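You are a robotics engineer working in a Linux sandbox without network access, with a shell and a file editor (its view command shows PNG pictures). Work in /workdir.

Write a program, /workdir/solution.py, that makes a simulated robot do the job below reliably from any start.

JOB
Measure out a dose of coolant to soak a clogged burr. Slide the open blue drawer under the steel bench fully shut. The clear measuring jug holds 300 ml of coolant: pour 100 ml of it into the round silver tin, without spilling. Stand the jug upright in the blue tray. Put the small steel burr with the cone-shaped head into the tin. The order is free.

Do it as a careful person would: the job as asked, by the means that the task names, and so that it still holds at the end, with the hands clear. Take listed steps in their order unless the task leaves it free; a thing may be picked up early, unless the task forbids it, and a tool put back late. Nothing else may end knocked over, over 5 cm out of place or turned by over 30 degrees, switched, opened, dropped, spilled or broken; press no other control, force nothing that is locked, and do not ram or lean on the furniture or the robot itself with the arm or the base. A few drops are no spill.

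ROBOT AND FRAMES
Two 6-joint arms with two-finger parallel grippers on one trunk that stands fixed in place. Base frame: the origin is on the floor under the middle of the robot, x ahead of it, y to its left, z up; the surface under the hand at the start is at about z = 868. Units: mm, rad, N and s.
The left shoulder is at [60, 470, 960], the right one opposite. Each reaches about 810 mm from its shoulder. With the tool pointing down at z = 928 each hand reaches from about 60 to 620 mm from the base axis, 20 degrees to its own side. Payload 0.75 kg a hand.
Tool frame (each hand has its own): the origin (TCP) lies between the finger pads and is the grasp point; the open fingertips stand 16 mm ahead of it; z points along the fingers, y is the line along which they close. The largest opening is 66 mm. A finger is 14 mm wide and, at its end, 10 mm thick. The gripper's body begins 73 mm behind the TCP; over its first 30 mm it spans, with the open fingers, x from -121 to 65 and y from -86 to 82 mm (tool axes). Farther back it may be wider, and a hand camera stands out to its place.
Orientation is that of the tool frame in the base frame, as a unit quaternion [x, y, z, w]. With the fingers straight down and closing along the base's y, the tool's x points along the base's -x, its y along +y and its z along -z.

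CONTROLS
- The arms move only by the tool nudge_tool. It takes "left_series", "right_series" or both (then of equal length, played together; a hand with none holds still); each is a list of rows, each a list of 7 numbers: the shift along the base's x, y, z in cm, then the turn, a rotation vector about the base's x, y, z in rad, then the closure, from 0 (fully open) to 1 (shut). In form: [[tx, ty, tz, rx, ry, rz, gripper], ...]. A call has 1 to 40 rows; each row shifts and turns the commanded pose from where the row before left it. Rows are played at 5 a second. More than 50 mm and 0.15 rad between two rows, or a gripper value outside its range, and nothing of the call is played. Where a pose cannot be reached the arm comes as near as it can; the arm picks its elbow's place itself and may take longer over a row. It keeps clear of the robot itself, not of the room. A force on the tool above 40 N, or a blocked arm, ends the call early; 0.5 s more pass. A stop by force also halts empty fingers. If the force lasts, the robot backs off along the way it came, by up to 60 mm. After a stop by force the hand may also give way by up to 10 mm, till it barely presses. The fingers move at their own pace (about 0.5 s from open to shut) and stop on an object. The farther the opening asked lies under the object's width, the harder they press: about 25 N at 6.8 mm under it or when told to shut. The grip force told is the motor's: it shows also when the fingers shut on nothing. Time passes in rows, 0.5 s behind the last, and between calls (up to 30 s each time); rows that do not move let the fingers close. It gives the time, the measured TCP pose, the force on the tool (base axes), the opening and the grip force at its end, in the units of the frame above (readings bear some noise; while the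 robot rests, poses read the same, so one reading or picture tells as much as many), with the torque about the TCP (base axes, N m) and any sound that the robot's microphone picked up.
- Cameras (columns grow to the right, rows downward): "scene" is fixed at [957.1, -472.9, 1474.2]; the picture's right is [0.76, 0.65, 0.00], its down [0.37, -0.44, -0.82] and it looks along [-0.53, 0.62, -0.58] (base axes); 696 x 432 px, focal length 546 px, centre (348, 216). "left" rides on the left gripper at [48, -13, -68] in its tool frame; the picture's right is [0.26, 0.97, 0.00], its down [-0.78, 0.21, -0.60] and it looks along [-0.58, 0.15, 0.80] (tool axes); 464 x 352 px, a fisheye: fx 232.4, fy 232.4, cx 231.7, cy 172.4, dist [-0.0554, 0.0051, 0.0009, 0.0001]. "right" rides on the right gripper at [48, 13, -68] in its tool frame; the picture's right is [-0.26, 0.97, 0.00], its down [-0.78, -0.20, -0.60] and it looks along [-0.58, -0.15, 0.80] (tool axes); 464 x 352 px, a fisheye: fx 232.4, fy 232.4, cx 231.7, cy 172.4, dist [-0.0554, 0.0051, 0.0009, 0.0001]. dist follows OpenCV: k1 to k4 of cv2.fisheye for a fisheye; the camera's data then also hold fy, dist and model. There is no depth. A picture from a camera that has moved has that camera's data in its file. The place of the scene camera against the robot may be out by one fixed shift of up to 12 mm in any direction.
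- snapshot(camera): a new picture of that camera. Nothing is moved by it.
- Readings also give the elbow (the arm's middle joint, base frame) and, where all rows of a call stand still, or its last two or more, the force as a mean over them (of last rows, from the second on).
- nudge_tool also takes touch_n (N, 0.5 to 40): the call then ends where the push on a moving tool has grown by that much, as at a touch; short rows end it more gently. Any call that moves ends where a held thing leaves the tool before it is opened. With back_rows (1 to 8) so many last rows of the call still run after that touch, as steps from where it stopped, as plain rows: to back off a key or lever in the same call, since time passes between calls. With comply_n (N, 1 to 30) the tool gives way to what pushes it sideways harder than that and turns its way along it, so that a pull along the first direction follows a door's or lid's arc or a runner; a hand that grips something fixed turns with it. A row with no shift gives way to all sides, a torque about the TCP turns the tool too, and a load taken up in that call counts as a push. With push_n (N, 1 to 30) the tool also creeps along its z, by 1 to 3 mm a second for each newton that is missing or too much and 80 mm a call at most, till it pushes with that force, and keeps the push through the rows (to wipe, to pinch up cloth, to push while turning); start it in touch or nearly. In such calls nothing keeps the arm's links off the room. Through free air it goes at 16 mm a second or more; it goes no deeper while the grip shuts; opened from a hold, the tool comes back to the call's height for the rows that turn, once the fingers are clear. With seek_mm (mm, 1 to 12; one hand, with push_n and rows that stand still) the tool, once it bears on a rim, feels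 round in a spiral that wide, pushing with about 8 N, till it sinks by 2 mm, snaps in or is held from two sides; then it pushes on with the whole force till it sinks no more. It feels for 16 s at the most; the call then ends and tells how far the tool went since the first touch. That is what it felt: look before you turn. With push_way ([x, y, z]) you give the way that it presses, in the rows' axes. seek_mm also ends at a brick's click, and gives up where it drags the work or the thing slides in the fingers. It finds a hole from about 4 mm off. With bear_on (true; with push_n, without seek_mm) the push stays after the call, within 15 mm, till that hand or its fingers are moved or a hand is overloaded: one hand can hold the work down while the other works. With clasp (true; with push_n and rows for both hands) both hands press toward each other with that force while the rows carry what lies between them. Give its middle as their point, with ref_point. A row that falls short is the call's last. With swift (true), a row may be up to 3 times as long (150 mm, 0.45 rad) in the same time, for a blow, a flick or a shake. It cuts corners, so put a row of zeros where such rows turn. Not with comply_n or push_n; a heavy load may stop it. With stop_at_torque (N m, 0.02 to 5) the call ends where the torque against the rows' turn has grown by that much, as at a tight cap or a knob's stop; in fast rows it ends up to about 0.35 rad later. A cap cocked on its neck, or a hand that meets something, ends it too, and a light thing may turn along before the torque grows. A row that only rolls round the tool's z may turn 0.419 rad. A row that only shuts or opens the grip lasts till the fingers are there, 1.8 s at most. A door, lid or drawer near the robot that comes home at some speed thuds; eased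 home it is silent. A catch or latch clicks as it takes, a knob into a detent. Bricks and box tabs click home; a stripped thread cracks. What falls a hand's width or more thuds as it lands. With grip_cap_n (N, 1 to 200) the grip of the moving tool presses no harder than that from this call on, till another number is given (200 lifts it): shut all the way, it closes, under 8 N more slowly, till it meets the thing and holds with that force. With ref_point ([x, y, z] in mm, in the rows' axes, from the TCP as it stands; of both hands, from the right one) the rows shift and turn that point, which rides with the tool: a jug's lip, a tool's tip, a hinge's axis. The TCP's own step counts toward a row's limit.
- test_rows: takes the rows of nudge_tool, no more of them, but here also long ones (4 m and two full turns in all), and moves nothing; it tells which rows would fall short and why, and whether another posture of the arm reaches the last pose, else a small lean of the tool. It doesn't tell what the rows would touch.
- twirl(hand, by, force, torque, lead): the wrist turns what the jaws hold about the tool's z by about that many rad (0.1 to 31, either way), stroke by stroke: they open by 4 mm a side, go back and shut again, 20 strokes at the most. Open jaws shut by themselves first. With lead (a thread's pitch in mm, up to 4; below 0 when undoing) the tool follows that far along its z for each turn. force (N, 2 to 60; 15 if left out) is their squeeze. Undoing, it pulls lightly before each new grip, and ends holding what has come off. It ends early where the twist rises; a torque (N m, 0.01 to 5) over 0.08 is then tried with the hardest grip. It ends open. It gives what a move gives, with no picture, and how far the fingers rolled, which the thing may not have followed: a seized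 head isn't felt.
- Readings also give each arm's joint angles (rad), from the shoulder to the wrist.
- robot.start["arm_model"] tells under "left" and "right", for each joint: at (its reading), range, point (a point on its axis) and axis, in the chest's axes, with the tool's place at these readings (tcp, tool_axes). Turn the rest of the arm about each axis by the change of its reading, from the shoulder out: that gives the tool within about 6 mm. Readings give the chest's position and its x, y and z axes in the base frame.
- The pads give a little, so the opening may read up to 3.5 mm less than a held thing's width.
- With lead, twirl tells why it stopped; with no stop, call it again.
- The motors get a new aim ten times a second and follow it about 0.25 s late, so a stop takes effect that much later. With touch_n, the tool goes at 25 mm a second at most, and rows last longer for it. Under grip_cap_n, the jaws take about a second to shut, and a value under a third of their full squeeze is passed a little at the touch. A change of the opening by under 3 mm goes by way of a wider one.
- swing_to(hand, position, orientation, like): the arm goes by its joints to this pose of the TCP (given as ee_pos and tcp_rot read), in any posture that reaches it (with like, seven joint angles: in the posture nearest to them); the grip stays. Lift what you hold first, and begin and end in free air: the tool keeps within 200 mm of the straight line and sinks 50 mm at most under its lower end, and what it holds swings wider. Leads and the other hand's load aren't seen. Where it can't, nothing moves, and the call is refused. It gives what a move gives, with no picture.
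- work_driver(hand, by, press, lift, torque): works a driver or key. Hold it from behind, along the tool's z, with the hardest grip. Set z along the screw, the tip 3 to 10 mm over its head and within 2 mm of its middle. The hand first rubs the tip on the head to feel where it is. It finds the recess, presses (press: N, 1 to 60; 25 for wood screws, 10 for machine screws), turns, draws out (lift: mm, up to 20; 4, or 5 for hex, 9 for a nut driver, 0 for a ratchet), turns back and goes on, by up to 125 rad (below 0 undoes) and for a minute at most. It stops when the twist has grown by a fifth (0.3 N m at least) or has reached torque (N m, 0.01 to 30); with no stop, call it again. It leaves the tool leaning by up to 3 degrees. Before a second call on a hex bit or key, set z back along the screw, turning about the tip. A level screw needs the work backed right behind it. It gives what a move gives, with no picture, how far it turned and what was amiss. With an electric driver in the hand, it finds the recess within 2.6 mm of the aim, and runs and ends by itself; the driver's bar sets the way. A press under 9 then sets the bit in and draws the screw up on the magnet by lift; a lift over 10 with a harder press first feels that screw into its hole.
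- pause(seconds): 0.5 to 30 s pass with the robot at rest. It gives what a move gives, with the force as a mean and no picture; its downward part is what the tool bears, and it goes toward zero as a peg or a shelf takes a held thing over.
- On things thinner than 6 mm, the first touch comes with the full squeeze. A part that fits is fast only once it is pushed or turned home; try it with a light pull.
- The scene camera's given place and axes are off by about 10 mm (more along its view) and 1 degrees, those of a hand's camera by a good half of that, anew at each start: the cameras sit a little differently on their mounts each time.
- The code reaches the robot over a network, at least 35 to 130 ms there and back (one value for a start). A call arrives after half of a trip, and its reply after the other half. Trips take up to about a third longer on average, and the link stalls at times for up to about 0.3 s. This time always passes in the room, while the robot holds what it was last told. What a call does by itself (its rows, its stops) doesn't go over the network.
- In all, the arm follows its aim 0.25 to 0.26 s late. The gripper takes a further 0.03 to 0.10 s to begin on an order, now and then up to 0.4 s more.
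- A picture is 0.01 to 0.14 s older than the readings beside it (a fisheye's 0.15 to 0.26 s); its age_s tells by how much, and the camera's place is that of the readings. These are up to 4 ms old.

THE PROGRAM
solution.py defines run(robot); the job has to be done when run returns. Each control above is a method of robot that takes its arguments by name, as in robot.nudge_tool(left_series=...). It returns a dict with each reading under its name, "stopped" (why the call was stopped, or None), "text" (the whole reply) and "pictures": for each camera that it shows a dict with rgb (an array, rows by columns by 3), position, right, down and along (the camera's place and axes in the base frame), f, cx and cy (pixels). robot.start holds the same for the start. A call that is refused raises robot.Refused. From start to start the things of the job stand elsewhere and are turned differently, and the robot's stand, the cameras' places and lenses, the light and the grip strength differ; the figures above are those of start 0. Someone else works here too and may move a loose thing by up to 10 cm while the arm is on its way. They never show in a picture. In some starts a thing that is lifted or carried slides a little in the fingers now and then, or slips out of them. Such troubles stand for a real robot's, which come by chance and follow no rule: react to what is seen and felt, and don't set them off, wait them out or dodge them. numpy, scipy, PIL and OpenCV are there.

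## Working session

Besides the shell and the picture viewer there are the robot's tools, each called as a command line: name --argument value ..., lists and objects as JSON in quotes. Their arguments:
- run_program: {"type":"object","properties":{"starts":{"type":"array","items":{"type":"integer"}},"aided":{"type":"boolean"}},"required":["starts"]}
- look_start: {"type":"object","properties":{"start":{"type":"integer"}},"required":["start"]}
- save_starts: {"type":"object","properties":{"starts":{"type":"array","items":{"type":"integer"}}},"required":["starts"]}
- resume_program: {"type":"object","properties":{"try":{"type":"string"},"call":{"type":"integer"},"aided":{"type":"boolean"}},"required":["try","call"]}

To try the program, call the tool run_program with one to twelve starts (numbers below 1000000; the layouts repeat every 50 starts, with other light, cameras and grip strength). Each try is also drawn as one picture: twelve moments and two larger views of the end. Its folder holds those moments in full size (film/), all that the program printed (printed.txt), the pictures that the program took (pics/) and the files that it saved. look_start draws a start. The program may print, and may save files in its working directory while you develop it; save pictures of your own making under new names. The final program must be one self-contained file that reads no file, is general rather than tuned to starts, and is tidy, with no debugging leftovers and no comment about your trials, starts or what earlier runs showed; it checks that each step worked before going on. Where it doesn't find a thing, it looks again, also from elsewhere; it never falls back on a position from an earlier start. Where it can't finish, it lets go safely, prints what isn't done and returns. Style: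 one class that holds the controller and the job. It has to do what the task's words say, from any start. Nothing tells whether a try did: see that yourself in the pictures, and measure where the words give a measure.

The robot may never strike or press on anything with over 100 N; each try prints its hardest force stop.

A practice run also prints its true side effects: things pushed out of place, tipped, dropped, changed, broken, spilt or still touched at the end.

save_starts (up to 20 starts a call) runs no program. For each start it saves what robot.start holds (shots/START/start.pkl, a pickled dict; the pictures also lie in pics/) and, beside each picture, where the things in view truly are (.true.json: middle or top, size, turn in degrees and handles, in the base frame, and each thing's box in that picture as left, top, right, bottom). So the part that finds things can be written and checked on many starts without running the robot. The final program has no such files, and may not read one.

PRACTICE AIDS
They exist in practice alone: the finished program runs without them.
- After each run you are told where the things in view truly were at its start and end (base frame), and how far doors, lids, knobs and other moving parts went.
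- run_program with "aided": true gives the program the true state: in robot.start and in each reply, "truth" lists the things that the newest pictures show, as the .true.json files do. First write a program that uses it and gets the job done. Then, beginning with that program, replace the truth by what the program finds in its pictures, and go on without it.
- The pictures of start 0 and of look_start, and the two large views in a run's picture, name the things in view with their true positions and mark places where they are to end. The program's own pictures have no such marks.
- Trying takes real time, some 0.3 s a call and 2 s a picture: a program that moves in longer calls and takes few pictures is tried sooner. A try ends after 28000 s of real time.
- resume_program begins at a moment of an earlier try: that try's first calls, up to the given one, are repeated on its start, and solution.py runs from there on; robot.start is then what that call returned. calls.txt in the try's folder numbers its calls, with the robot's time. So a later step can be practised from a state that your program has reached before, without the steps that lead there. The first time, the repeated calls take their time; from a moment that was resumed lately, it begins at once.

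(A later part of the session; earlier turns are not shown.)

```bash
cd /workdir; cat src/d_outlines.py src/e_find.py src/f_grips.py
```

```text
# ---------------------------------------------------------------- outlines of the things

def finger_outline(eye=None):
    """Edges of the open fingers that the hand's camera sees, in the tool frame."""
    return joined([part for s in (1, -1) for part in (
        line([-1.2, 32.5 * s, 16], [-17.3, 36.8 * s, -29], 16), line([-1.2, 32.5 * s, 16], [8.4, 32.5 * s, 16], 6),
        line([8.4, 34.5 * s, 16], [14.6, 46.9 * s, -14], 16))])


def flanks(eye, foot, top, height, count):
    """The two sides and the near edge of the foot of a round vessel, where the eye sees them."""
    facing = bearing(eye)
    cosine = (foot + (top - foot) * eye[2] / height) / np.hypot(eye[0], eye[1])
    if cosine > 0.97:
        return []
    half = np.arccos(cosine)
    sides = [line(foot * heading(a), top * heading(a) + height * UP, count) for a in (facing - half, facing + half)]
    return sides + [arc(foot, 0, facing - half, facing + half, 14)]


def mount_error(view, tool):
    """How far a hand's camera sits from its given place, told by where it sees the open fingers."""
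    points, tangents = (part @ tool[1].T for part in finger_outline())
    shifts = np.mgrid[-16:17:2, -16:17:2, -33:34:3].reshape(3, -1).T @ view["axes"]
    score = agreement(blur(view["edges"], 1.5), *across(view, tool[0] + shifts[:, None] + points, tangents)).mean(1)
    fits = [fit(view, finger_outline, shifted(tool, shift), np.array([8, 8, 8, 0.01, 0.01, 0.01]), (4, 3, 2, 1.5, 1.2))
            for shift in peaks(shifts, score, 5, 6)]
    seen, score = max(fits, key=lambda pair: pair[1] - np.linalg.norm(pair[0][0] - tool[0]) / 200)
    return view["axes"] @ (tool[0] - seen[0]), score


def cover_fingers(view, tool, opening):
    """Leave the hand's own fingers out of its camera's view."""
    for s in (1, -1):
        corners = np.array([[-2.5, -1, 18], [10, -1, 18], [10, 4, 18], [17, 17, -14], [22, 42, -42], [8, 70, -66],
                            [-60, 40, -90], [-34, 6, -66]]) * [1, s, 1] + [0, s * opening / 2, 0]
        border = joined([line(a, b, 12) for a, b in zip(corners, np.roll(corners, -1, 0))])[0]
        cv2.fillPoly(view["free"], [project(view, tool[0] + border @ tool[1].T).round().astype(np.int32)], 0)
    view["edges"] *= view["free"][..., None]


def tin_outline(eye):
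    return joined([arc(42, 49), *flanks(eye, 42.3, 42.3, 49, 8)])


def bore(level):
    return 46.8 + 0.089 * level


def level_of(volume):
    """How high so many ml stand in the upright jug."""
    return (np.cbrt(bore(2.3) ** 3 + 3000 * 0.089 * volume / np.pi) - bore(0)) / 0.089


def jug_body(eye, level):
    """What shows of the jug however it is turned; level is the height of the coolant in it."""
    return joined([arc(bore(level), level), arc(59.1, 144, count=40), *flanks(eye, 47.2, 60.3, 144, 18)])


def handle_bar(eye):
    """The middle line of the handle, a bent bar of oval section at the jug's +x, its way, and its half width as seen."""
    knots = np.array([[68, 132], [80, 131.5], [90, 128], [95.8, 116], [95.6, 96], [94.7, 77], [94.2, 57], [93.2, 38]])
    r, z = (np.interp(np.arange(0, 7, 0.33), np.arange(8), column) for column in knots.T)
    middle = np.stack([r, 0 * r, z], 1)
    along = unit(np.gradient(middle, axis=0))
    side, face = unit(np.cross(along, eye - middle)), np.cross(along, [0, 1, 0])
    a, b = 5.6 * (side * face).sum(1), 11.5 * side[:, 1]
    return middle, along, (5.6 * a[:, None] * face + 11.5 * np.outer(b, [0, 1, 0])) / np.hypot(a, b)[:, None]


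def jug_handle(eye):
    """The handle and the spout opposite."""
    middle, along, half = handle_bar(eye)
    angle = np.linspace(-0.5, 0.5, 14)
    radius = -59.1 - 10.3 * np.exp(-0.5 * (angle / 0.23) ** 2)
    spout = np.stack([radius * np.cos(angle), radius * np.sin(angle), np.full(14, 144.5)], 1)
    return joined([(middle + half, along), (middle - half, along), (spout, unit(np.gradient(spout, axis=0)))])


def held_outline(eye):
    """What the camera of the hand that holds the handle sees of the jug: its foot, its floor and the handle's end."""
    facing, half = bearing(eye), np.arccos(49.2 / np.hypot(eye[0], eye[1]))
    middle, size = np.array([91.8, 0, 40.7]), np.array([5.4, 11.6, 12.7])
    sight = (eye - middle) / size
    side, angle = unit(np.cross(sight, UP)), np.linspace(0, np.pi, 30)[:, None]
    around = np.cos(angle) * side + np.sin(angle) * np.cross(unit(sight), side)
    end = middle + size * (sight / (sight @ sight) + np.sqrt(1 - 1 / (sight @ sight)) * around)
    return joined([*(arc(r, z, facing - half, facing + half, 30) for r, z in ((49.2, 0), (47.7, 3.6))),
                   *flanks(eye, 49.2, 53.9, 70, 12)[:2], (end, unit(np.gradient(end, axis=0))),
                   *(line(point, point + [1.9, 0, 26], 10) for point in end[[0, -1]])])


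def wet_outline(up, volume):
    """The held jug's outline together with the edge of so many ml of coolant; up is given in the jug's frame."""
    cells = np.mgrid[-58:59:4, -58:59:4, 4:144:4].reshape(3, -1).T
    cells = cells[np.hypot(cells[:, 0], cells[:, 1]) < bore(cells[:, 2])]
    level, out = np.sort(cells @ up)[int(volume * 1000 / 4 ** 3)], arc(1, 0, count=60)[0]
    z = (level - bore(0) * out @ up) / (up[2] + 0.089 * out @ up)
    points = bore(z)[:, None] * out + np.outer(z, UP)
    return lambda eye: joined([held_outline(eye), (points[z > 3], unit(np.gradient(points, axis=0))[z > 3])])


def jug_outline(eye, level):
    points, tangents = jug_body(eye, level)
    plain = (points[:, 2] < 110) | (points[:, 0] > -50)
    return joined([(points[plain], tangents[plain]), jug_handle(eye)])


# ---------------------------------------------------------------- finding the things

def bench_grid(near, span, step):
    return np.mgrid[-span:span + 1:step, -span:span + 1:step, 0:1].reshape(3, -1).T + [near[0], near[1], BENCH]


def peaks(places, score, count, apart):
    """The best places that lie well apart."""
    found, score = [], score.copy()
    for _ in range(count):
        found.append(places[score.argmax()])
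        score[np.linalg.norm(places - found[-1], axis=1) < apart] = -9
    return found


def ring_means(view, channel, places, radii, z):
    """Means of a channel on rings about each of many places."""
    means = []
    for radius in radii:
        pixels = project(view, places[:, None] + arc(radius, z, count=10)[0])
        free = sample(view["free"], pixels)
        means.append((sample(view[channel], pixels) * free).sum(1) / (free.sum(1) + 0.01))
    return means


def find_round(view, outline, radius, z, near, span, prior):
    """The best fit of a vessel that stands on the bench and shows a circle of this radius at this height."""
    places = bench_grid(near, span, 5)
    points, tangents = arc(radius, z, count=28)
    score = agreement(blur(view["edges"], 1.5), *across(view, places[:, None] + points, tangents)).mean(1)
    starts = peaks(places, score + prior(places), 4, 25)

    def best_fit(poses):
        fits = [fit(view, outline, pose, STANDING) for pose in poses]
        return max(((pose, score + prior(pose[0][None])[0]) for pose, score in fits), key=lambda f: f[1])

    foot, axes = best_fit((place, np.eye(3)) for place in starts)[0]
    leans = [axes, np.eye(3), *(turn(0.06 * heading(a)) for a in np.arange(6) * np.pi / 3)]
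    return best_fit((foot + z * (axes[:, 2] - lean[:, 2]), lean) for lean in leans)


STANDING = np.array([20, 20, 10, 0.05, 0.05, 1e-3])
TURNS = rad(np.arange(0, 360, 2))
GOOD_FIT = {"tin": 0.62, "jug": 0.5}
SIDES = [(0, 55), (-60, 48), (60, 48), (-25, 68), (30, 38)]     # sides and heights to look from, in degrees


def find_tin(view, near, span):
    def not_coolant(places):
        inner, outer = ring_means(view, "light", places, (30, 62), 50)
        return -np.clip(3 * (inner - outer), 0, 0.4)
    return find_round(view, tin_outline, 42, 49, near, span, not_coolant)


def find_jug(view, near, span, level):
    def greenish(places):
        inner, outer = ring_means(view, "green", places, (35, 85), level)
        return np.clip(15 * (inner - outer) - 0.3, -0.4, 0)
    return find_round(view, lambda eye: jug_body(eye, level), bore(level), level, near, span, greenish)


def turn_scores(view, pose):
    """For each of the jug's TURNS, how well the picture shows the handle there, by its edges and its green tint."""
    edges, scores = blur(view["edges"], 0.6), []
    for axes in (pose[1] @ about_z(a) for a in TURNS):
        eye = (view["eye"] - pose[0]) @ axes
        (points, tangents), (middle, _, half) = ([part @ axes.T for part in shape(eye)] for shape in (jug_handle, handle_bar))
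        centre = project(view, pose[0] + middle)
        side = np.array([[[1]], [[-1]]]) * (project(view, pose[0] + middle + half) - centre)
        inner, outer = centre + 0.6 * side, centre + side + 2 * unit(side)
        tint = (sample(view["green"], inner) - sample(view["green"], outer)) * (sample(view["free"], outer) > 0.9).all(0)
        band = (np.clip(tint / 0.008, -1, 1) * np.exp(-(tint / 0.06) ** 2)).min(axis=0)
        scores.append(agreement(edges, *across(view, pose[0] + points, tangents)).mean() + band.mean())
    return np.array(scores) - np.median(scores)


def fit_held(view, outline, pose):
    return fit(view, outline, pose, np.array([3, 1.5, 3, 0.015, 0.04, 0.015]), (3, 2, 1.5, 1.2))


def held_fits(view, taken, outline_for, pitches, heights):
    """The best fits of a jug that has pitched by so many degrees about the fingertips, which are so high on its wall."""
    tips, edges, guesses = taken[0] + taken[1] @ [56, 0, 55], blur(view["edges"], 1.2), []
    shifts = np.mgrid[-8:9:2, -1.5:2:1.5, -12:13:1.5].reshape(3, -1).T
    for pitch, height in product(rad(pitches), heights):
        axes = taken[1] @ about_y(-pitch)
        foot, outline = tips - axes @ [51 + height / 11, 0, height], outline_for(axes)
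        points, tangents = (part @ axes.T for part in outline((view["eye"] - foot) @ axes))
        feet = foot + shifts @ axes.T
        pose = feet[agreement(edges, *across(view, feet[:, None] + points, tangents)).mean(1).argmax()], axes
        guesses.append((match(dict(view, edges=edges), outline, pose), outline, pose))
    return [fit_held(view, *guess[1:]) for guess in sorted(guesses, key=lambda guess: -guess[0])[:6]]


def slid_far(held, taken):
    return invert(held)[0][2] > invert(taken)[0][2] + 22


def find_held(view, taken, last, up, volume):
    """The pose of the jug that hangs by its handle, in a view in the tool frame: as last seen, or slid from as taken.

    Once it has slid so far that its foot is out of view, it is the coolant's surface that shows where it hangs.
    """
    def wet(axes):
        return wet_outline(up @ axes, volume)

    kept = fit_held(view, held_outline, last)
    near = max(held_fits(view, taken, lambda _: held_outline, range(-4, 31, 2), [57]), key=lambda pair: pair[1])
    far = max((pair for pair in held_fits(view, taken, wet, range(-4, 31, 4), [88, 110]) if slid_far(pair[0], taken)),
              key=lambda pair: pair[1], default=(None, 0))
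    near = kept if kept[1] > near[1] - 0.04 else near
    return far if far[1] > max(near[1] - 0.05, fit_held(view, wet(near[0][1]), near[0])[1] + 0.05) else near


def find_burr(view, near, span, allowed, wall=np.inf):
    """The place on the bench that looks most like the burr's dark shape, and how much; its x points to the cone's tip.

    What lies beyond a wall round the middle of the search is left out.
    """
    places = bench_grid(near, span + 40, 2).reshape(span + 41, span + 41, 3)
    pixels = project(view, places + 5 * UP)
    matt = cv2.morphologyEx(sample(view["light"], pixels), cv2.MORPH_OPEN, np.ones((3, 3)))
    dark = np.minimum(cv2.morphologyEx(matt, cv2.MORPH_BLACKHAT, np.ones((11, 11))), 0.5)
    dark *= np.linalg.norm(places - near, axis=-1) < wall
    usable = allowed(places) & (np.abs(places - near)[..., :2].max(axis=2) <= span)
    usable &= cv2.blur(sample(view["free"], pixels), (25, 25)) > 0.85
    usable &= blur(np.abs(sample(view["green"] - np.median(view["green"]), pixels)), 2) < 0.1
    offsets, ray = bench_grid([0, 0], 36, 2).reshape(37, 37, 3), unit(view["eye"] - near)
    best = (None, 0.0)
    for axes in (about_z(a) for a in rad(np.arange(0, 180, 7.5))):
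        x, y = offsets @ axes[:, 0], np.abs(offsets @ axes[:, 1])
        radius = np.interp(x, [-27, -25, 6, 9, 25, 27], [-1, 3, 3, 5.5, 1, -1]) * np.hypot(1, ray @ axes[:, 1] / ray[2])
        shape = np.clip((radius - y) / 3 + 0.5, 0, 1) * (np.abs(x) < 27)
        window = (np.abs(x) < 35) * (y < 12) * np.where((np.abs(x) > 28) & (y < 5), 6.0, 1.0)
        window /= window.sum()
        shape -= (window * shape).sum()
        variance = np.maximum(cv2.filter2D(dark ** 2, -1, window) - cv2.filter2D(dark, -1, window) ** 2, 0)
        scale = usable / np.sqrt((window * shape ** 2).sum() * (variance + 0.03 ** 2))
        for halves in (0, 1):
            score = cv2.filter2D(dark, -1, np.rot90(window * shape, 2 * halves).copy()) * scale
            if score.max() > best[1]:
                best = ((places.reshape(-1, 3)[score.argmax()], axes @ about_z(halves * np.pi)), score.max())
    return best


def paint(view):
    """Masks of the tray's sky blue, of the drawers' violet blue, and of what is plainly neither."""
    r, g, b = np.moveaxis(np.log(blur(view["rgb"].astype(np.float32), 1.0) + 10), -1, 0)
    cast = view["light"] > np.percentile(view["light"], 60)
    cast &= np.abs(b - r) < 0.25
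    g, b = g - np.median((g - r)[cast]), b - np.median((b - r)[cast])
    blue, sky = b - r > 0.35, g - r > 0.25 * (b - r)
    plain = (b - r < 0.2) & (view["light"] > np.median(view["light"][cast]) - 0.45)
    return (view["free"] * mask for mask in (blue & sky, blue & ~sky, plain))


def find_tray(views):
    """Middle and turn of the rectangle that covers the most blue and the least bare bench."""
    places = bench_grid([600, 200], 600, 10).reshape(121, 121, 3)
    votes, seen = 0, 0
    for view in views:
        sky, _, plain = paint(view)
        pixels = project(view, places + 22 * UP)
        votes, seen = votes + sample(sky - plain, pixels), seen + sample(sky + plain, pixels)
    votes, offsets = votes / np.maximum(seen, 1), bench_grid([0, 0], 250, 10).reshape(51, 51, 3)
    best = (None, 0.0)
    for axes in (about_z(a) for a in rad(np.arange(0, 180, 3))):
        inside = np.clip(([210, 135] - np.abs(offsets @ axes)[..., :2]) / 10, 0, 1).prod(axis=2)
        cover = cv2.filter2D(votes, -1, inside / inside.sum(), borderType=cv2.BORDER_CONSTANT)
        if cover.max() > best[1]:
            best = ((places.reshape(-1, 3)[cover.argmax()], axes), cover.max())
    return best


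def find_edge(view, front):
    """The x at which the bright bench top begins, behind the front of the open drawer, and how plain the step is."""
    xs = front[0] + np.arange(0.0, 250)
    pixels = project(view, np.stack(np.broadcast_arrays(xs[:, None], front[1] + np.arange(-250, 251, 10), BENCH), -1))
    light, free = sample(view["light"], pixels), sample(view["free"], pixels) > 0.9
    step = np.clip(light[6:] - light[:-6], -0.5, 0.5) * free[6:] * free[:-6]
    grey = (np.abs(sample(view["green"] - np.median(view["green"]), pixels)) < 0.04) * free
    bright = cv2.blur(((light > np.percentile(view["light"], 90) - 0.35) * grey).astype(np.float32), (1, 41))
    score = (step[:-20] * bright[26:]).mean(axis=1)
    return xs[3 + score.argmax()], score.max()


def find_drawer(view):
    """The middle of the upper front edge of a drawer that stands open, and the share of its top that shows blue.

    Either of its ends may be hidden, by the tray or by the picture's border.
    """
    places = np.mgrid[100:601:2, -900:701:10, DRAWER_TOP:DRAWER_TOP + 1].reshape(3, 251, 161).transpose(1, 2, 0)
    (sky, violet, _), pixels = paint(view), project(view, places)
    top = cv2.blur(sample(violet, pixels), (43, 7), borderType=cv2.BORDER_CONSTANT)
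    score = top - np.roll(top, -9, axis=0)
    row = score.max(axis=1).argmax()
    band = pixels[max(row - 10, 0):row + 11]
    votes = sample(violet, band).max(axis=0) - sample(view["free"] - sky - violet, band).min(axis=0) / 2
    cover = np.convolve(votes, np.ones(51), "same")
    return places[row, cover > cover.max() - 0.3].mean(axis=0) - [10, 0, 0], score.max()


def dose_in(view, tin):
    """The coolant in the tin in ml, from how far below the rim it meets the far wall."""
    z, angles = np.arange(-4, 58, 0.25), bearing(tin[0] - view["eye"]) + rad(np.arange(-40, 41, 2))
    wall = np.stack(np.broadcast_arrays(TIN_BORE * np.cos(angles), TIN_BORE * np.sin(angles), z[:, None]), -1)
    grey = sample(view["rgb"].astype(np.float32).mean(axis=2), project(view, tin[0] + wall @ tin[1].T))
    rise = np.gradient(blur(np.median(grey, axis=1)[:, None], 3)[:, 0], z) / np.median(grey[(z > 35) & (z < 45)])

    def middle(weight):
        weight = np.maximum(weight - weight.max() / 2, 0) * (np.abs(z - z[weight.argmax()]) < 4)
        return z @ weight / weight.sum()

    fall = -rise * (z > 1) * (z < 45)
    if fall.max() < 0.035:
        return 0.0
    return max(0.0, TIN_DEPTH - middle(rise * (z > 45)) + middle(fall)) * np.pi * TIN_BORE ** 2 / 1000


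# ---------------------------------------------------------------- ways to hold the jug, whose handle lies along its +x

Grip = namedtuple("Grip", "tool held at_handle opening widths nod firmness")
Hold = namedtuple("Hold", "hand grip held weight")      # the jug's pose in the tool frame; no weight while it is slid


def handle_grip(lean, height, firmness):
    """The fingers pinch the handle, and in shutting brace their tips against the wall."""
    axes = tool_axes(np.pi, rad(lean))
    tool = np.array([43 + height / 11, 0, height]) - 16 * axes[:, 2], axes
    return Grip(tool, invert(shifted(tool, [8, 0, 0])), True, 66, (15, 30), rad(lean - 50) / 2, firmness)


def rim_grips(lean, depth, ahead, firmness):
    """One finger inside the wall and one outside, anywhere but at the handle or the spout."""
    for side in rad([*range(45, 146, 10), *range(-145, -44, 10)]):
        for way in (side + np.pi / 2, side - np.pi / 2):
            axes = tool_axes(way, rad(lean))
            tips = 55 * heading(side) + ahead * heading(way) + (145 - depth) * UP
            tool = tips - axes @ [3.5, 0, 16], axes
            if gap_to(placed(GRIPPER, tool), "jug", (np.zeros(3), np.eye(3))) > -6:
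                yield Grip(tool, invert(tool), False, 36, (0.5, 18), rad(17), firmness)


HANDLE = handle_grip(50, 55, 0.2)       # the one grip that the jug is lifted with; the others only slide it
GRIPS = [HANDLE, handle_grip(62, 60, 0.17), handle_grip(72, 75, 0.14),
         *rim_grips(45, 33, 26, 0.14), *rim_grips(55, 18, 18, 0.07), *rim_grips(60, 14, 18, 0)]


def way_in(hand, grip, tool):
    """Joint angles on the way to a grip, from where the hand looks: along the fingers to the handle, from above to the rim."""
    q, before = inverse(hand, tool), shifted(tool, -80 * tool[1][:, 2])
    nodding = before[1] @ about_y(grip.nod)
    looking = wrist_of(before) + HAND * nodding[:, 2], nodding
    between = [inverse(hand, blend(before, tool, 0.5))] if grip.at_handle else [hoisted(hand, q, 55), hoisted(hand, q, 24)]
    return [inverse(hand, looking), inverse(hand, before), *between, q]


def burden(hold, q):
    """The torque in N m that the arm's own weight and the jug put on the shoulder."""
    _, points, tool = chain(hold.hand, q)
    masses = np.array([points[2], points[3], tool[0], compose(tool, hold.held)[0]])
    return (masses - points[0]) @ heading(SENSE[hold.hand] * q[0]) @ [9.35, 8.83, 5.08, hold.weight] / 1000


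def upright(pose):
    """Where the jug would stand on the bench under this pose."""
    return np.array([*pose[0][:2], BENCH]), about_z(bearing(pose[1][:, 0]))


def leaning(place, tilt):
    """The jug's pose when it stands tilted on the edge under its spout."""
    axes = place[1] @ about_y(-tilt)
    return place[0] + (axes - place[1]) @ [49, 0, 0], axes


def sunk(tool, held):
    """The jug's pose in the tool frame if it has slid as far as it can: onto the bench, or to the handle's top."""
    foot, axes = compose(tool, held)
    free = (foot[2] - 49 * np.hypot(axes[2, 0], axes[2, 1]) - BENCH) / axes[2, 2]
    return shifted(held, -min(free, 122 - invert(held)[0][2]) * held[1][:, 2])


def best_of(choices, least, lack):
    """Of (merit, choice) pairs, the choice of the highest merit; raises if none has more than the least."""
    merit, choice = max(choices, key=lambda pair: pair[0], default=(least, None))
    if merit <= least:
        raise RuntimeError(lack)
    return choice


def pouring(tin, way, roll, tilt):
    """The jug's pose, tilted by so many degrees toward a way and rolled about its axis, with its lip over the tin."""
    axes = about_z(way + np.pi) @ about_y(-rad(tilt)) @ about_z(-roll)
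    height = max(88, LIFT + 144.5 * np.cos(rad(tilt)) - 0.22 * tilt)
    lip = tin - (6 + 0.8 * max(60 - tilt, 0)) * heading(way) + height * UP
    return lip - axes @ [-68, -20 * roll, 144.5], axes


def tilt_step(lacking, gain):
    """By how many degrees to tilt farther than the last time for so many ml; a share of what ran then is still to come."""
    if gain < 3:
        return np.clip(lacking / 27, 0.25, 2)
    return (lacking - 3 - 0.2 * gain) / 18 if lacking < 75 else 2
```

```bash
cd /workdir; cat src/p_jug.py
```

```text
    # ------------------------------------------------------------ planning for the jug

    def weight(self):
        return JUG_WEIGHT - self.poured / 100

    def hold_at(self, hand, grip, q):
        """The hold that a hand has on the standing jug at these joint angles: one to lift it, or else to slide it."""
        hold, tool = Hold(hand, grip, grip.held, self.weight()), forward(hand, q)
        if grip is HANDLE and q[2] > STRETCHED and burden(hold, q) < BURDEN:
            return hold
        return Hold(hand, grip, compose(invert(tool), upright(compose(tool, grip.held))), 0)

    def access(self, hand, grip, tool):
        """How freely a hand gets to this pose at the standing jug and away again; not above zero if it cannot."""
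        path = [inverse(hand, tool)]
        path = path if path[0] is None else way_in(hand, grip, tool)
        least = min(*map(leeway, path), 0.3)
        if least <= 0:
            return least
        return min(least, *(self.room(arm_balls(hand, q, grip.opening), ("jug",)) / 80 for q in (*path[:2], path[-1])))

    def ease(self, hand, tool):
        """As access to the handle, but to lift the jug there and to see its foot; from about 0.1 on the arm carries it freely."""
        access, hold = self.access(hand, HANDLE, tool), Hold(hand, HANDLE, HANDLE.held, self.weight())
        if access <= 0:
            return access
        sight = self.room(placed(SIGHT, tool), ("jug", "bench", "tray"))
        return min(access, 0.1 + sight / 80, 0.08 + (BURDEN - burden(hold, inverse(hand, tool))) / 5)

    def room_on_bench(self, place):
        return min(self.room(placed(JUG_BALLS, place), ("jug", "bench")), place[0][0] - self.where["bench"][0][0] - 52)

    def too_deep(self, place):
        return max(place[0][0] - self.where["bench"][0][0] - STRIP, 0)

    def room_in_tray(self, place):
        if "tray" not in self.where:
            return -1.0
        balls = placed(JUG_BALLS[JUG_BALLS[:, 2] < 50], compose(invert(self.where["tray"]), place))
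        return ([195, 120] - np.abs(balls[:, :2]) - balls[:, 3:]).min()

    def rated(self, taker, places):
        """Those of these places that are free, the best first for a hand to take the jug by its handle there."""
        rated = []
        for place in places:
            room, toward = self.room_on_bench(place), SHOULDER[taker] - place[0]
            if room > 25:
                ease = self.ease(taker, compose(place, HANDLE.tool))
                merit = ease if ease > 0.12 else -0.3 - max(np.linalg.norm(toward) - 560, 0) / 300
                askew = abs(wrap(bearing(place[1][:, 0]) - bearing(toward)))
                merit += np.interp(room, [25, 45, 70], [0, 0.2, 0.28]) - askew / 10 - self.too_deep(place) / 200
                rated.append((merit, place))
        return sorted(rated, key=lambda pair: -pair[0])

    def bench_places(self, taker):
        spots = (np.array([x, y, BENCH]) for x in self.where["bench"][0][0] + np.arange(80, STRIP + 20, 30) for y in range(-260, 221, 30))
        return self.rated(taker, ((spot, about_z(yaw)) for spot in spots for yaw in TURNS[::6]
                                  if np.linalg.norm(SHOULDER[taker] - spot) < 700))

    def swung_places(self, hold, start, taker):
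        """The rated places to which a stretched arm can slide the jug, by its waist and wrist alone."""
        tools = (swung(hold.hand, forward(hold.hand, start), 0, rad(waist), rad(yaw))
                 for waist, yaw in product(range(-33, 34, 3), range(-170, 171, 10)))
        return self.rated(taker, (compose(tool, hold.held) for tool in tools if leeway(inverse(hold.hand, tool)) > 0))

    def courses(self, hold, start, goal):
        """Swings of the held jug that keep it over the bench: the tool's poses, the room and the jug's place at each."""
        for out, waist in product((0, -35, 35, -70) if start[2] > STRETCHED else (0,), (0, 0.05, -0.05, 0.11, -0.11)):
            poses = swing(hold.hand, forward(hold.hand, start), goal, [out, waist, 0])
            jugs = [compose(pose, hold.held) for pose in poses]
            places = np.array([jug[0] for jug in jugs]) - self.where["bench"][0]
            if places[:, 0].min() > min(places[0, 0] - 5, places[-1, 0] - 5, 50):
                yield poses, np.array([self.room(np.vstack([placed(GRIPPER, pose), placed(JUG_BALLS, jug)]), ("jug", "bench"))
                                       for pose, jug in zip(poses, jugs)]), places

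    def ways_to_carry(self, hold, start, place):
        """Ways from these joint angles to a place, in legs and with their merits: low beside the things, high over them.

        The legs are short wherever the jug would drag something along if it slid down.
        """
        for poses, rooms, places in self.courses(hold, start, shifted(compose(place, invert(hold.held)), LIFT * UP)):
            tight, deep = rooms < np.clip(min(rooms[0], rooms[-1]) - 3, 5, 20), places[:, 0] > STRIP - 15
            cost = len(poses) / 10 + np.clip(40 - rooms, 0, 30).sum() / 30 + max(places[:, 0].max() - STRIP - 100, 0) / 5
            legs = []
            for high, steps in groupby(range(1, len(poses)), lambda k: tight[k - 1] or tight[k]):
                steps = list(steps)
                path = {k: inverse(hold.hand, shifted(poses[k], high * (OVER - LIFT) * UP)) for k in (steps[0] - 1, *steps)}
                legs.append([path[steps[0] - 1]])
                for wary, stretch in groupby(steps, (deep | high).take):
                    stretch = [path[k] for k in stretch]
                    legs += [stretch[k:k + 2] for k in range(0, len(stretch), 2)] if wary else [stretch]
                    cost += len(stretch) * (0.5 if high else 0.3 * wary)
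            path = [start, *(q for leg in legs for q in leg)]
            if all(q is not None for q in path) and np.abs(np.diff(path, axis=0)).max() < 1.2:
                strain = max(max(burden(hold, q) - BURDEN, 4 * (STRETCHED - q[2])) for q in path[1:])
                if strain < 0.4:
                    yield -(cost + 20 * max(strain + 0.4, 0)) / 100, legs

    def ways_to_slide(self, hold, start, place):
        """Ways to slide the jug to a place, with their merits; among the things farther back it keeps to its own lane."""
        for poses, rooms, places in self.courses(hold, start, compose(place, invert(hold.held))):
            depth, aside = places[:, 0], np.abs(places[:, 1] - places[0, 1])
            astray = np.minimum(depth - STRIP - 15, aside - 30 - 0.6 * (depth[0] - depth)).max()
            path = trace(hold.hand, poses, start) if astray < 0 and rooms.min() > min(rooms[0] - 3, 15) else None
            if path is not None and min(q[2] for q in path) > min(start[2], STRETCHED) - 0.02:
                yield -(len(poses) + np.clip(40 - rooms, 0, 30).sum() / 5) / 300, path

    def best_stand(self, hold, start, places, tries):
        """The merit and the place of the best of some rated places that the jug, held so, can be brought to."""
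        def handy(place):
            tool = compose(place, invert(hold.held))
            return self.ease(hold.hand, tool) if hold.weight else self.access(hold.hand, hold.grip, tool)

        eases = ((merit, handy(place), place) for merit, place in places)
        stands = islice(((merit + ease, place) for merit, ease, place in eases if ease > (0.1 if hold.weight else 0)), 10 * tries)
        now, ways = compose(forward(hold.hand, start), hold.held)[0], self.ways_to_carry if hold.weight else self.ways_to_slide
        stands = sorted(stands, key=lambda pair: np.linalg.norm(pair[1][0] - now) / 2000 - pair[0])
        brought = ((merit + max((way[0] for way in ways(hold, start, place)), default=-99), place) for merit, place in stands)
        return max(islice((pair for pair in brought if pair[0] > -9), tries), key=lambda pair: pair[0], default=(-99, None))

    def best_grip(self, taker):
        """The hand and the grip to take the jug with: the taker's at the handle, or one that brings it there."""
        def misses(tool):
            return sum(np.linalg.norm(wrist - wrist_of(tool)) < 45 for wrist in self.missed)

        tool = compose(self.where["jug"], HANDLE.tool)
        if self.ease(taker, tool) > 0.1 and misses(tool) < 2:
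            return taker, HANDLE
        grips, places, best = [], self.bench_places(taker), (-9, None)
        for hand, grip in product(HANDS, GRIPS):
            tool = compose(self.where["jug"], grip.tool)
            access, q = self.access(hand, grip, tool), inverse(hand, tool)
            if access > 0.005:
                slack = np.interp(np.degrees(q[2]), [26, 40, 54, 64], [-0.7, -0.3, 0, 0.1])
                grips.append((grip.firmness + slack + min(access, 0.1) - 0.15 * misses(tool), self.hold_at(hand, grip, q), q))
        for merit, hold, q in sorted(grips, key=lambda entry: -entry[0]):
            if merit + 0.35 > best[0]:
                stand, _ = self.best_stand(hold, q, places if q[2] > STRETCHED else self.swung_places(hold, q, taker), 2)
                best = max(best, (merit + stand / 2, (hold.hand, hold.grip)), key=lambda pair: pair[0])
        return best_of([best], -9, "the jug is out of reach")

    # ------------------------------------------------------------ handling the jug

    def see_hold(self):
        """Learn how the jug now hangs in the fingers and tell whether it has slid; raise if it is lost or nearly so."""
        hand, grip, last = self.hold[:3]
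        if not grip.widths[0] < self.width(hand) < grip.widths[1]:
            self.release(upright(compose(self.pose(hand), last)))
            raise RuntimeError("the fingers have not got the jug")
        if not self.hold.weight:
            return False
        for _ in range(2):
            view, (position, axes) = self.look(hand), self.pose(hand)
            view.update(eye=(view["eye"] - position) @ axes, axes=view["axes"] @ axes)
            seen, score = find_held(view, grip.held, last, axes[2], FULL - self.poured)
            if score > 0.33:
                break
        if score <= 0.33 or slid_far(seen, grip.held):
            self.hold = self.hold._replace(held=sunk((position, axes), seen if score > 0.33 else last))
            raise RuntimeError("the jug has slid far in the fingers")
        feet = project(view, np.array([pose[0] + 49 * pose[1][:, 0] for pose in (seen, last)]))
        slid = np.linalg.norm(feet[0] - feet[1]) > 1.5
        self.hold = self.hold._replace(held=seen if slid else last)
        if np.linalg.norm(turn_of(seen[1].T @ grip.held[1])) > 0.3:
            raise RuntimeError("the jug has turned far in the fingers")
        return slid

    def last_look(self, hand):
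        """The jug's pose as a hand sees it from close by; None if it is not where it was."""
        jug, level = self.where["jug"], level_of(FULL - self.poured)
        seen, score = fit(self.look(hand), lambda eye: jug_outline(eye, level), jug,
                          np.array([10, 10, 4, 0.03, 0.03, 0.08]), (10, 6, 4, 3, 2, 1.5))
        return seen if score > 0.3 and np.linalg.norm(seen[0] - jug[0]) < 20 else None

    def take_jug(self, hand, grip):
        """Shut the fingers on the jug, unless it has been moved meanwhile."""
        tool = compose(self.where["jug"], grip.tool)
        self.missed.append(wrist_of(tool))
        self.travel(hand, way_in(hand, grip, tool)[0])
        self.settle(hand)
        seen = self.last_look(hand)
        path = [None] if seen is None else way_in(hand, grip, (compose(seen, grip.tool)[0], tool[1]))
        if min(map(leeway, path)) < 0:
            self.forget("jug")
            return
        self.set_grip(hand, grip.opening)
        for q in path[1 if grip.nod else 2:]:
            self.reach(hand, q, 30 if q is path[-1] else 60)
            self.settle(hand, 2.5, 2)
        self.set_grip(hand, 0)
        self.hold = self.hold_at(hand, grip, self.aim[hand])
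        self.see_hold()
        self.missed.pop()

    def release(self, place):
        """Open the fingers and draw them back from the jug, which stands about at this place."""
        hand, grip = self.hold[:2]
        self.hold, self.where["jug"] = None, upright(place)
        self.forget("jug")
        self.ease_off(hand)
        self.set_grip(hand, grip.opening)
        for q in way_in(hand, grip, forward(hand, self.aim[hand]))[-2:0:-1]:
            if q is not None:
                self.reach(hand, q, 50)
        self.set_grip(hand, 66)

    def carry(self, place):
        """Carry the jug to hang upright over a place, and see after each leg of the way that it is still held well."""
        hand = self.hold.hand
        for _ in range(8):
            for leg in best_of(self.ways_to_carry(self.hold, self.aim[hand], place), -9, "there is no free way for the jug"):
                heavy = max(burden(self.hold, q) for q in (self.aim[hand], *leg)) > BURDEN - 0.6
                stopped = self.follow(hand, leg, 35 if heavy or len(leg) == 1 else 60, learn=False)
                if self.see_hold() or stopped:
                    break
            else:
                return
        raise RuntimeError("the jug could not be carried")

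    def put_jug(self, place):
        """Lower the jug onto the place under it, as upright as the arm's reach allows, and let go once that bears it."""
        hand, now = self.hold.hand, forward(self.hold.hand, self.aim[self.hold.hand])
        for tilt in rad(np.arange(0, 31, 5)):
            tool = compose(leaning(place, tilt), invert(self.hold.held))
            over = shifted(tool, min(14, self.pose(hand)[0][2] - tool[0][2]) * UP)
            if trace(hand, straight(now, over) + straight(over, shifted(tool, -30 * UP)), self.aim[hand]):
                self.move(hand, over, 30, learn=False)
                break
        self.feel(hand, -UP, 140, 6, 20)
        self.release(place)

    def stand_down(self):
        """Stand the jug at a free place near by, lifting it there if it has sunk."""
        hand, now = self.hold.hand, forward(self.hold.hand, self.aim[self.hold.hand])
        jug = compose(now, self.hold.held)
        if not self.hold.weight:
            return self.release(upright(jug))
        rise = np.clip(12 - self.room(placed(JUG_BALLS, jug), ("jug",)), 0, 30) * UP
        tool, jug = shifted(now, rise), shifted(jug, rise)

        def merit(shift):
            place = shifted(upright(jug), shift)
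            room = max(min(self.room_on_bench(place), 40) - self.too_deep(place) / 3, min(self.room_in_tray(place), 40))
            passing = min(self.room(placed(JUG_BALLS, shifted(jug, t * shift)), ("jug", "bench")) for t in (0, 0.3, 0.6, 1))
            spare = min(leeway(inverse(hand, pose)) for pose in (shifted(tool, shift), compose(place, HANDLE.tool)))
            return room + 3 * min(passing, 0) + 400 * min(spare, 0.06) - np.linalg.norm(shift) / 5

        def reachable(shift):
            return trace(hand, straight(now, tool) + straight(tool, shifted(tool, shift)), self.aim[hand])

        shifts = sorted((far * heading(way) for far in range(0, 200, 20) for way in TURNS[::15]), key=merit, reverse=True)
        shift = next(filter(reachable, shifts), 0 * UP)
        if shift.any():
            self.move(hand, tool, 30, learn=False)
            self.move(hand, shifted(tool, shift), 40, learn=False)
        return self.put_jug(shifted(upright(jug), shift))

    def stand_for(self, taker):
        """Stand the jug on the bench where this hand can lift it by the handle, or nearer to that."""
        hold, hand = self.hold, self.hold.hand
        self.park(OTHER[hand])
        start = self.aim[hand]
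        places = self.bench_places(taker) if hold.weight or start[2] > STRETCHED else self.swung_places(hold, start, taker)
        place = best_of([self.best_stand(hold, start, places, 8)], -9, "there is no free place for the jug")
        if hold.weight:
            self.carry(place)
            self.put_jug(place)
        else:
            self.follow(hand, best_of(self.ways_to_slide(hold, start, place), -9, "there is no free way for the jug"), 40, learn=False)
            self.stand_down()

    def fetch(self, taker):
        """Get the jug into this hand, by its handle, shifting it on the bench first as often as that takes."""
        for _ in range(8):
            self.locate_for(taker, ("jug", "tin"))
            hand, grip = self.best_grip(taker)
            self.park(OTHER[hand])
            self.take_jug(hand, grip)
            if self.holds_jug(taker) and self.hold.weight:
                return
            if self.hold:
                self.stand_for(taker)
        raise RuntimeError("could not get hold of the jug")

    # ------------------------------------------------------------ pouring

    def tipped(self, way, roll, tilt):
        """The right arm's joints for a tilt of the jug over the tin."""
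        return inverse("right", compose(pouring(self.where["tin"][0], way, roll, tilt), invert(self.hold.held)))

    def ways_to_pour(self):
        tin = self.where["tin"][0]
        for aside, roll in product(rad(np.arange(40, 111, 5)), rad(np.arange(0, 25, 4))):
            way = bearing(tin - SHOULDER["right"]) + aside
            path = [self.tipped(way, roll, tilt) for tilt in (0, 20, 40, 50, 60, 70)]
            least = min(map(leeway, path))
            if least > 0.04:
                room = min(self.room(self.balls("right", q), ("jug", "bench")) for q in path)
                footing = self.room_on_bench(upright(pouring(tin, way, roll, 0)))
                if room > 8:
                    yield (6 * min(least, 0.11) + min(room, 25) / 100 + min(footing, 15) / 200
                           - 2 * roll ** 2 - abs(aside - rad(70)) / 8), (way, roll)

    def tip(self, way, roll, start, end, speed):
        path = [self.tipped(way, roll, tilt) for tilt in np.linspace(start, end, int(abs(end - start) / 4) + 3)[1:]]
        if min(map(leeway, path)) < 0 or self.follow("right", path, speed, learn=False):
            raise RuntimeError("the arm could not tilt the jug")

    def gauge(self, tin):
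        """The coolant in the tin in ml, as the left hand's camera sees it; None if the tin has left this pose."""
        doses = []
        while not doses or (len(doses) < 3 and doses[0] > 0.8 * DOSE):
            view = self.look("left")
            seen, score = fit(view, tin_outline, tin, np.array([3, 3, 3, 0.01, 0.01, 1e-3]), (3, 2, 1.5, 1.2))
            if score < 0.4:
                return None
            doses.append(dose_in(view, seen))
        return np.median(doses)

    def instalment(self, way, roll, rest, peak):
        """Tilt the jug by short steps and let it run a while; break off, and tell so, as soon as it slides in the fingers."""
        for tilt in np.arange(peak, rest + 1.5, -2)[::-1]:
            self.tip(way, roll, rest, tilt, 25)
            if self.see_hold():
                return tilt, True
            rest = tilt
        self.call("pause", seconds=1.8)
        return rest, False

    def instalments(self, way, roll, tin):
        """Tilt a little farther each time, reading the tin in between, when the jug is tilted back and the coolant at rest."""
        rest, peak, slid = 48, None, False
        try:
            self.tip(way, roll, 0, rest, 60)
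            self.settle("right", 3, 2)
            for _ in range(20):
                dose = self.gauge(tin)
                if dose is None:
                    return
                gain, self.poured = dose - self.poured, dose
                slid |= self.see_hold()
                peak = self.peak + 4 * roll if peak is None else peak + (-1.5 if slid else tilt_step(DOSE - dose, gain))
                if dose >= ENOUGH or peak > 72:
                    return
                top, slid = self.instalment(way, roll, min(rest, peak - 2), peak)
                rest, self.peak = top - 6, max(self.peak, top - 4 * roll - 3.5)
                self.tip(way, roll, top, rest, 30)
                self.call("pause", seconds=1.5)
        finally:
            if self.hold:
                self.hold = self.hold._replace(weight=self.weight())
                self.tip(way, roll, rest - 4, 0, 60)

    def pour_dose(self):
        if self.poured >= ENOUGH:
            return
        self.fetch("right")
        for _ in range(5):
            tin = self.where["tin"][0]
            way, roll = best_of(self.ways_to_pour(), -1, "the jug cannot be brought over the tin")
            self.park("left")
            self.carry(upright(pouring(tin, way, roll, 0)))
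            view = self.view_of("left", tin + 60 * UP, 25, 38, 280, self.tipped(way, roll, 70))
            if not self.spot("left", view, "tin"):
                self.locate("left", ("tin",))
                continue
            seen = self.search(view, "tin", 30)
            dose = None if seen is None else self.gauge(seen)
            if dose is None or np.linalg.norm(self.where["tin"][0] - tin) > 15:
                continue
            self.poured = dose
            if self.poured < ENOUGH:
                self.instalments(way, roll, seen)
            if self.poured >= ENOUGH:
                return
        raise RuntimeError(f"the tin holds only about {self.poured:.0f} ml")

    # ------------------------------------------------------------ the tray

    def tray_places(self):
        """Places well inside the tray, the best first for the hand that holds the jug."""
        places = []
        for x, y, yaw in product(range(-120, 121, 20), range(-40, 41, 20), TURNS[::5]):
            place = compose(self.where["tray"], (np.array([x, y, TRAY_FLOOR]), about_z(yaw)))
            room = self.room_in_tray(place)
            if room > 15:
                places.append((min(room, 60) / 150 - np.hypot(x, y) / 2000, place))
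        return sorted(places, key=lambda pair: -pair[0])

    def jug_in_tray(self):
        self.locate_for("left", ("jug",))
        self.locate_tray()
        x, y, _ = compose(invert(self.where["tray"]), self.where["jug"])[0]
        return abs(x) < 155 and abs(y) < 80

    def carry_to_tray(self):
        """Carry the jug over the tray, and on after it if it has been moved; give the place for the jug."""
        for _ in range(3):
            place = best_of([self.best_stand(self.hold, self.aim["left"], self.tray_places(), 12)], -9, "the tray is out of reach")
            self.carry(place)
            tray = self.tray_from_scene()
            if tray is None or np.linalg.norm(tray[0] - self.where["tray"][0]) < 30:
                return place
            self.where["tray"] = tray
        raise RuntimeError("the tray does not stay in its place")

    def stow_jug(self):
        if self.hold:
            self.stand_for("left")
        for _ in range(3):
            if self.jug_in_tray():
                return
            self.fetch("left")
            self.put_jug(self.carry_to_tray())
        raise RuntimeError("the jug does not stand in the tray")
```

```bash
cd /workdir; cat src/o_drawer_burr.py src/r_job.py src/z_run.py; cat dev/j8.py
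```

```text
    # ------------------------------------------------------------ the drawer

    def see_drawer(self, near):
        """Look down past the bench's edge and note where that runs; give an open drawer's front, or None."""
        view = self.view_of("left", near, 0, 80, 330)
        front, share = find_drawer(view)
        if share < 0.25:
            return None
        edge, step = find_edge(view, front)
        if step > 0.05:
            self.where["bench"] = np.array([edge, 0, BENCH]), np.eye(3)
        return front

    def ways_to_push(self, front):
        """Poses of the shut fingers beside the drawer's handle: before it, and nearly home, leaning clear of the bench."""
        edge = self.where["bench"][0][0]
        for aside, steep, flat, azimuth in product((-150, 150), (12, 22, 32), (32, 38, 45, 54), (0, -15, 15)):
            leans = (tool_axes(rad(azimuth), rad(lean)) for lean in (steep, flat, flat, flat))
            tools = [(np.array([x, front[1] + aside, DRAWER_TOP - 35]) - 16 * axes[:, 2], axes)
                     for x, axes in zip((front[0] - 35, edge - 20, edge, edge + 50), leans)]
            path = [inverse("left", tool) for tool in tools]
            if min(map(leeway, path)) > 0.05:
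                room = min(*(self.clearance("left", q, ["bench"], 0) for q in path[:3]),
                           self.room(self.balls("left", path[2], 0)[2 * len(FINGER):]))
                leaning = steep / 20 - abs(flat - 45) / 4 - abs(azimuth) / 2
                yield min(room, 12) + 20 * min(*map(leeway, path), 0.4) + leaning, tools[:2]

    def push_drawer(self, front, firmly):
        """Ease the drawer in till it comes to a stop."""
        hand, (ready, nearly) = "left", best_of(self.ways_to_push(front), -20, "the hand cannot get at the drawer")
        self.set_grip(hand, 0)
        self.travel(hand, inverse(hand, shifted(ready, 110 * UP)))
        self.move(hand, ready, 80)
        self.settle(hand, 4)
        self.move(hand, nearly, 20, learn=False)
        self.pushed = self.feel(hand, heading(0), 70, firmly, 2)
        self.move(hand, ready, 60, learn=False)
        self.move(hand, shifted(ready, 110 * UP))
        self.set_grip(hand, 66)

    def shut_drawer(self):
        looks = (self.see_drawer(np.array([x, y, DRAWER_TOP])) for x, y in product((330, 240), (180, 0, 380)))
        front = next((front for front in looks if front is not None), None)
        if front is None and self.pushed:
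            return
        if front is None:
            raise RuntimeError("could not find the open drawer")
        for firmly in (8, 11, 14):
            closer = self.see_drawer(front)
            front = front if closer is None else closer
            self.push_drawer(front, firmly)
            if self.pushed and self.see_drawer(front + [50, 0, 0]) is None:
                return
        raise RuntimeError("the drawer does not shut")

    # ------------------------------------------------------------ the burr

    def burr_in(self, view, near, span):
        """The burr's pose on the bench within the right hand's reach, if this view shows it."""
        edge, tin = self.where["bench"][0][0], self.where["tin"][0]

        def allowed(places):
            return ((places[..., 0] > edge) & (np.linalg.norm(places - SHOULDER["right"], axis=-1) < 720)
                    & (np.linalg.norm(places - tin, axis=-1) > 45))

        pose, score = find_burr(view, near, span, allowed)
        return pose if score > (0.78 if span > 50 else 0.7) else None

    def locate_burr(self, near):
        """Search the bench from several sides, and make sure of what turns up from close by."""
        for count, (aside, elevation) in enumerate(SIDES * 2):
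            target = near + 30 * count * heading(2.4 * count)
            burr = self.burr_in(self.view_of("right", target, aside, elevation + 15, 300), target, 220)
            if burr is not None:
                burr = self.burr_in(self.view_of("right", burr[0], 0, 75, 190), burr[0], 120)
            if burr is not None:
                return burr
        raise RuntimeError("could not find the burr")

    def burr_grip(self, burr, bite):
        """The tool's pose with the fingertips on the bench astride the burr, so far along it, leaning away from what stands near."""
        def choices():
            for along, sideways, roll in product((0, -20, 20, -40, 40), (0, -8, 8, -14, 14), (0, np.pi)):
                axes = burr[1] @ turn([rad(sideways), 0, 0]) @ tool_axes(0, rad(along), roll)
                tool = burr[0] + bite * burr[1][:, 0] - axes @ [3.5, 0, 16], axes
                path = [inverse("right", shifted(tool, by)) for by in (-10 * UP, 0 * UP, -90 * axes[:, 2])]
                if min(map(leeway, path)) > 0.05:
                    room = min(self.clearance("right", q, ["bench"], 24) for q in path[1:])
                    yield min(room, 10) + 10 * min(*map(leeway, path), 0.4) - abs(along) / 15 - abs(sideways) / 4, tool
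        return best_of(choices(), -25, "the burr is out of reach")

    def holds_burr(self):
        return self.grip["right"] == 1 and 1.5 < self.width("right") < 14

    def take_burr(self, burr, bite):
        """Pick the burr up; give where it lies in the tool frame, or None if the hand has not got it."""
        hand, tool = "right", self.burr_grip(burr, bite)
        self.travel(hand, inverse(hand, shifted(tool, -90 * tool[1][:, 2])))
        self.settle(hand)
        burr = self.burr_in(self.look(hand), burr[0], 30)
        if burr is None:
            return None
        tool = self.burr_grip(burr, bite)
        self.set_grip(hand, 24)
        self.travel(hand, inverse(hand, shifted(tool, -90 * tool[1][:, 2])))
        self.move(hand, shifted(tool, 35 * UP), 60)
        self.move(hand, shifted(tool, 12 * UP), 30)
        self.settle(hand, 2.5, 2)
        for opening in (13, 0) if abs(tool[1][2, 1]) > 0.1 else (0,):       # the lower of two leaning fingers lands first
            self.feel(hand, -UP, 32, 4.5, 15)
            self.ease_off(hand)
            self.set_grip(hand, opening)
        self.move(hand, shifted(tool, 25 * UP), 40)
        self.move(hand, shifted(tool, -90 * tool[1][:, 2]), 60)
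        return (burr[0] + 4 * UP - tool[0]) @ tool[1] if self.holds_burr() else None

    def ways_into_tin(self, burr):
        tin = self.where["tin"][0]
        for lean, roll in product((0, 10, 20, 30), range(0, 360, 30)):
            axes = tool_axes(bearing(tin - SHOULDER["right"]), rad(lean), rad(roll))
            tool = tin + (18 + lean / 2) * UP - axes @ (burr * [0.6, 0.6, 1] - [0, 0, lean / 2]), axes
            path = [inverse("right", shifted(tool, z * UP)) for z in (0, 65)]
            if min(map(leeway, path)) > 0.05:
                room = min(self.clearance("right", path[0], ["bench", "tin"], 16), 20)
                yield room + 20 * min(*map(leeway, path), 0.3) - lean - np.abs(path[0] - self.aim["right"]).sum(), tool

    def drop_burr(self, burr):
        """Lower the burr into the tin, where that now stands, and let it go just over the floor."""
        hand = "right"
        for _ in range(3):
            tin, tool = self.where["tin"][0], best_of(self.ways_into_tin(burr), -50, "the tin is out of reach")
            self.travel(hand, inverse(hand, shifted(tool, 65 * UP)))
            self.settle(hand)
            if not self.holds_burr():
                return
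            if not self.spot(hand, self.look(hand), "tin"):
                self.locate(hand, ("tin",))
            elif np.linalg.norm(self.where["tin"][0] - tin) < 15:
                self.move(hand, shifted(tool, self.where["tin"][0] - tin), 40)
                self.set_grip(hand, 13)
                self.dropped = True
                self.move(hand, shifted(tool, 65 * UP), 60)
                return
        raise RuntimeError("the tin does not stay in its place")

    def burr_lies_in_tin(self):
        for aside in (0, 50, -50):
            view = self.view_of("right", self.where["tin"][0], aside, 85, 200)
            self.spot("right", view, "tin")
            tin = self.where["tin"][0]
            if find_burr(view, tin, 40, lambda places: np.linalg.norm(places - tin, axis=-1) < 33, 33)[1] > 0.67:
                return True
        return False

    def lay_burr_back(self, tool):
        """Lay the burr down again, with the tool posed as it was to pick it up."""
        self.travel("right", inverse("right", shifted(tool, -90 * tool[1][:, 2])))
        self.move("right", shifted(tool, 4 * UP), 30)
        self.set_grip("right", 24)
        self.move("right", shifted(tool, -90 * tool[1][:, 2]), 60)

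    def put_burr(self):
        self.park("left")
        if "tin" not in self.where:
            self.locate("right", ("tin",))
        if self.dropped and self.burr_lies_in_tin():
            return
        near = np.array([self.where["bench"][0][0] + 130, self.where["tin"][0][1] - 80, BENCH])
        for bite in (-7, -7, 2, -12, 2):
            burr = self.locate_burr(near)
            taken, near = self.take_burr(burr, bite), burr[0]
            try:
                if taken is not None:
                    self.drop_burr(taken)
            finally:
                if self.holds_burr():
                    self.lay_burr_back(self.burr_grip(burr, bite))
            self.set_grip("right", 66)
            if self.burr_lies_in_tin():
                return
        raise RuntimeError("the burr could not be got into the tin")

    # ------------------------------------------------------------ the whole job

    def recover(self):
        """Take up the arms where they stand after some trouble, and stand the jug down if it is held."""
        for hand in HANDS:
            self.resync(hand)
        if self.hold:
            self.stand_down()
        self.troubled = False

    def let_go(self):
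        """Stand the jug down if it is still held, and take both hands out of the way."""
        if self.hold:
            self.stand_down()
        for hand in HANDS:
            self.set_grip(hand, 66)
            self.park(hand)

    def attempt(self, task, step, times):
        """Try a step till it has worked; tell whether it has."""
        for _ in range(times):
            try:
                if self.troubled:
                    self.recover()
                step()
                return True
            except (RuntimeError, self.robot.Refused) as trouble:
                print(f"Trouble in trying to {task}: {trouble}")
                self.troubled = True
        return False

    def work(self):
        steps = [("find the things", self.survey, 3), ("shut the drawer", self.shut_drawer, 3),
                 ("put the burr into the tin", self.put_burr, 3), ("pour the dose", self.pour_dose, 7),
                 ("stand the jug in the tray", self.stow_jug, 7), ("clear the hands", self.let_go, 3)]
        undone = [task for task, step, times in steps if not self.attempt(task, step, times)]
        if self.poured > TOO_MUCH:
            undone.append(f"keep to the dose, as the tin holds about {self.poured:.0f} ml")
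        print("Not done: " + "; ".join(undone) if undone else f"Done; the tin holds about {self.poured:.0f} ml.")


def run(robot):
    Job(robot).work()
from vis import *
import glob,re
vol=lambda l: np.pi*(bore(l)**3-bore(2.3)**3)/(3*0.089)/1000
rows=[]
for r in sorted(glob.glob('/workdir/runs/029_*')+glob.glob('/workdir/runs/031_*')+glob.glob('/workdir/runs/028_*')):
    L=pickle.load(open(r+'/log.pkl','rb')); tr=open(r+'/trace.txt').read()
    m=re.search(r'holds about (\d+)',open(r+'/printed.txt').read())
    if not m: continue
    dose=float(m.group(1)); ns={int(x) for x in re.findall(r'^ *(\d+) .*< (?:last_look|spot \[\w+,view,jug\])',tr,re.M)}
    n1=max(int(x) for x in re.findall(r'^ *(\d+) .*< gauge',tr,re.M)); res={0:[],1:[]}
    for e in L:
        if e['n'] in ns and e['mount'][e['cam']] is not None:
            after=e['n']>n1; v=hand_view(e['pic'],e['read'],e['cam'],e['mount'][e['cam']]); J=true_jug(e['T'])
            if np.linalg.norm(v['eye']-J[0])>420: continue
            lv=level_of(300-100*after); seen,sc=find_jug(v,J[0],40,lv)
            if sc<0.5: continue
            seen=seen[0],seen[1]@about_z(bearing(J[1][:,0])-bearing(seen[1][:,0]))
            best=[]
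            for l in np.arange(lv-4,lv+4.1,0.5):
                p,s=fit(v,lambda eye:jug_outline(eye,l),seen,np.array([10,10,10,.05,.05,.08]),(3,2,1.5,1.2)); best.append((s,l))
            s,l=np.array(best).T; w=np.exp((s-s.max())/0.01); res[int(after)].append(vol(w@l/w.sum()))
    if res[0] and res[1]: rows.append((dose,np.median(res[0]),np.median(res[1]),len(res[0]),len(res[1])))
R=np.array(rows); print(len(R),'tin reading',R[:,0].mean().round(1),'jug before',R[:,1].mean().round(1),R[:,1].std().round(1),'after',R[:,2].mean().round(1),R[:,2].std().round(1),'slope',np.polyfit(R[:,0],R[:,2],1).round(2))
```

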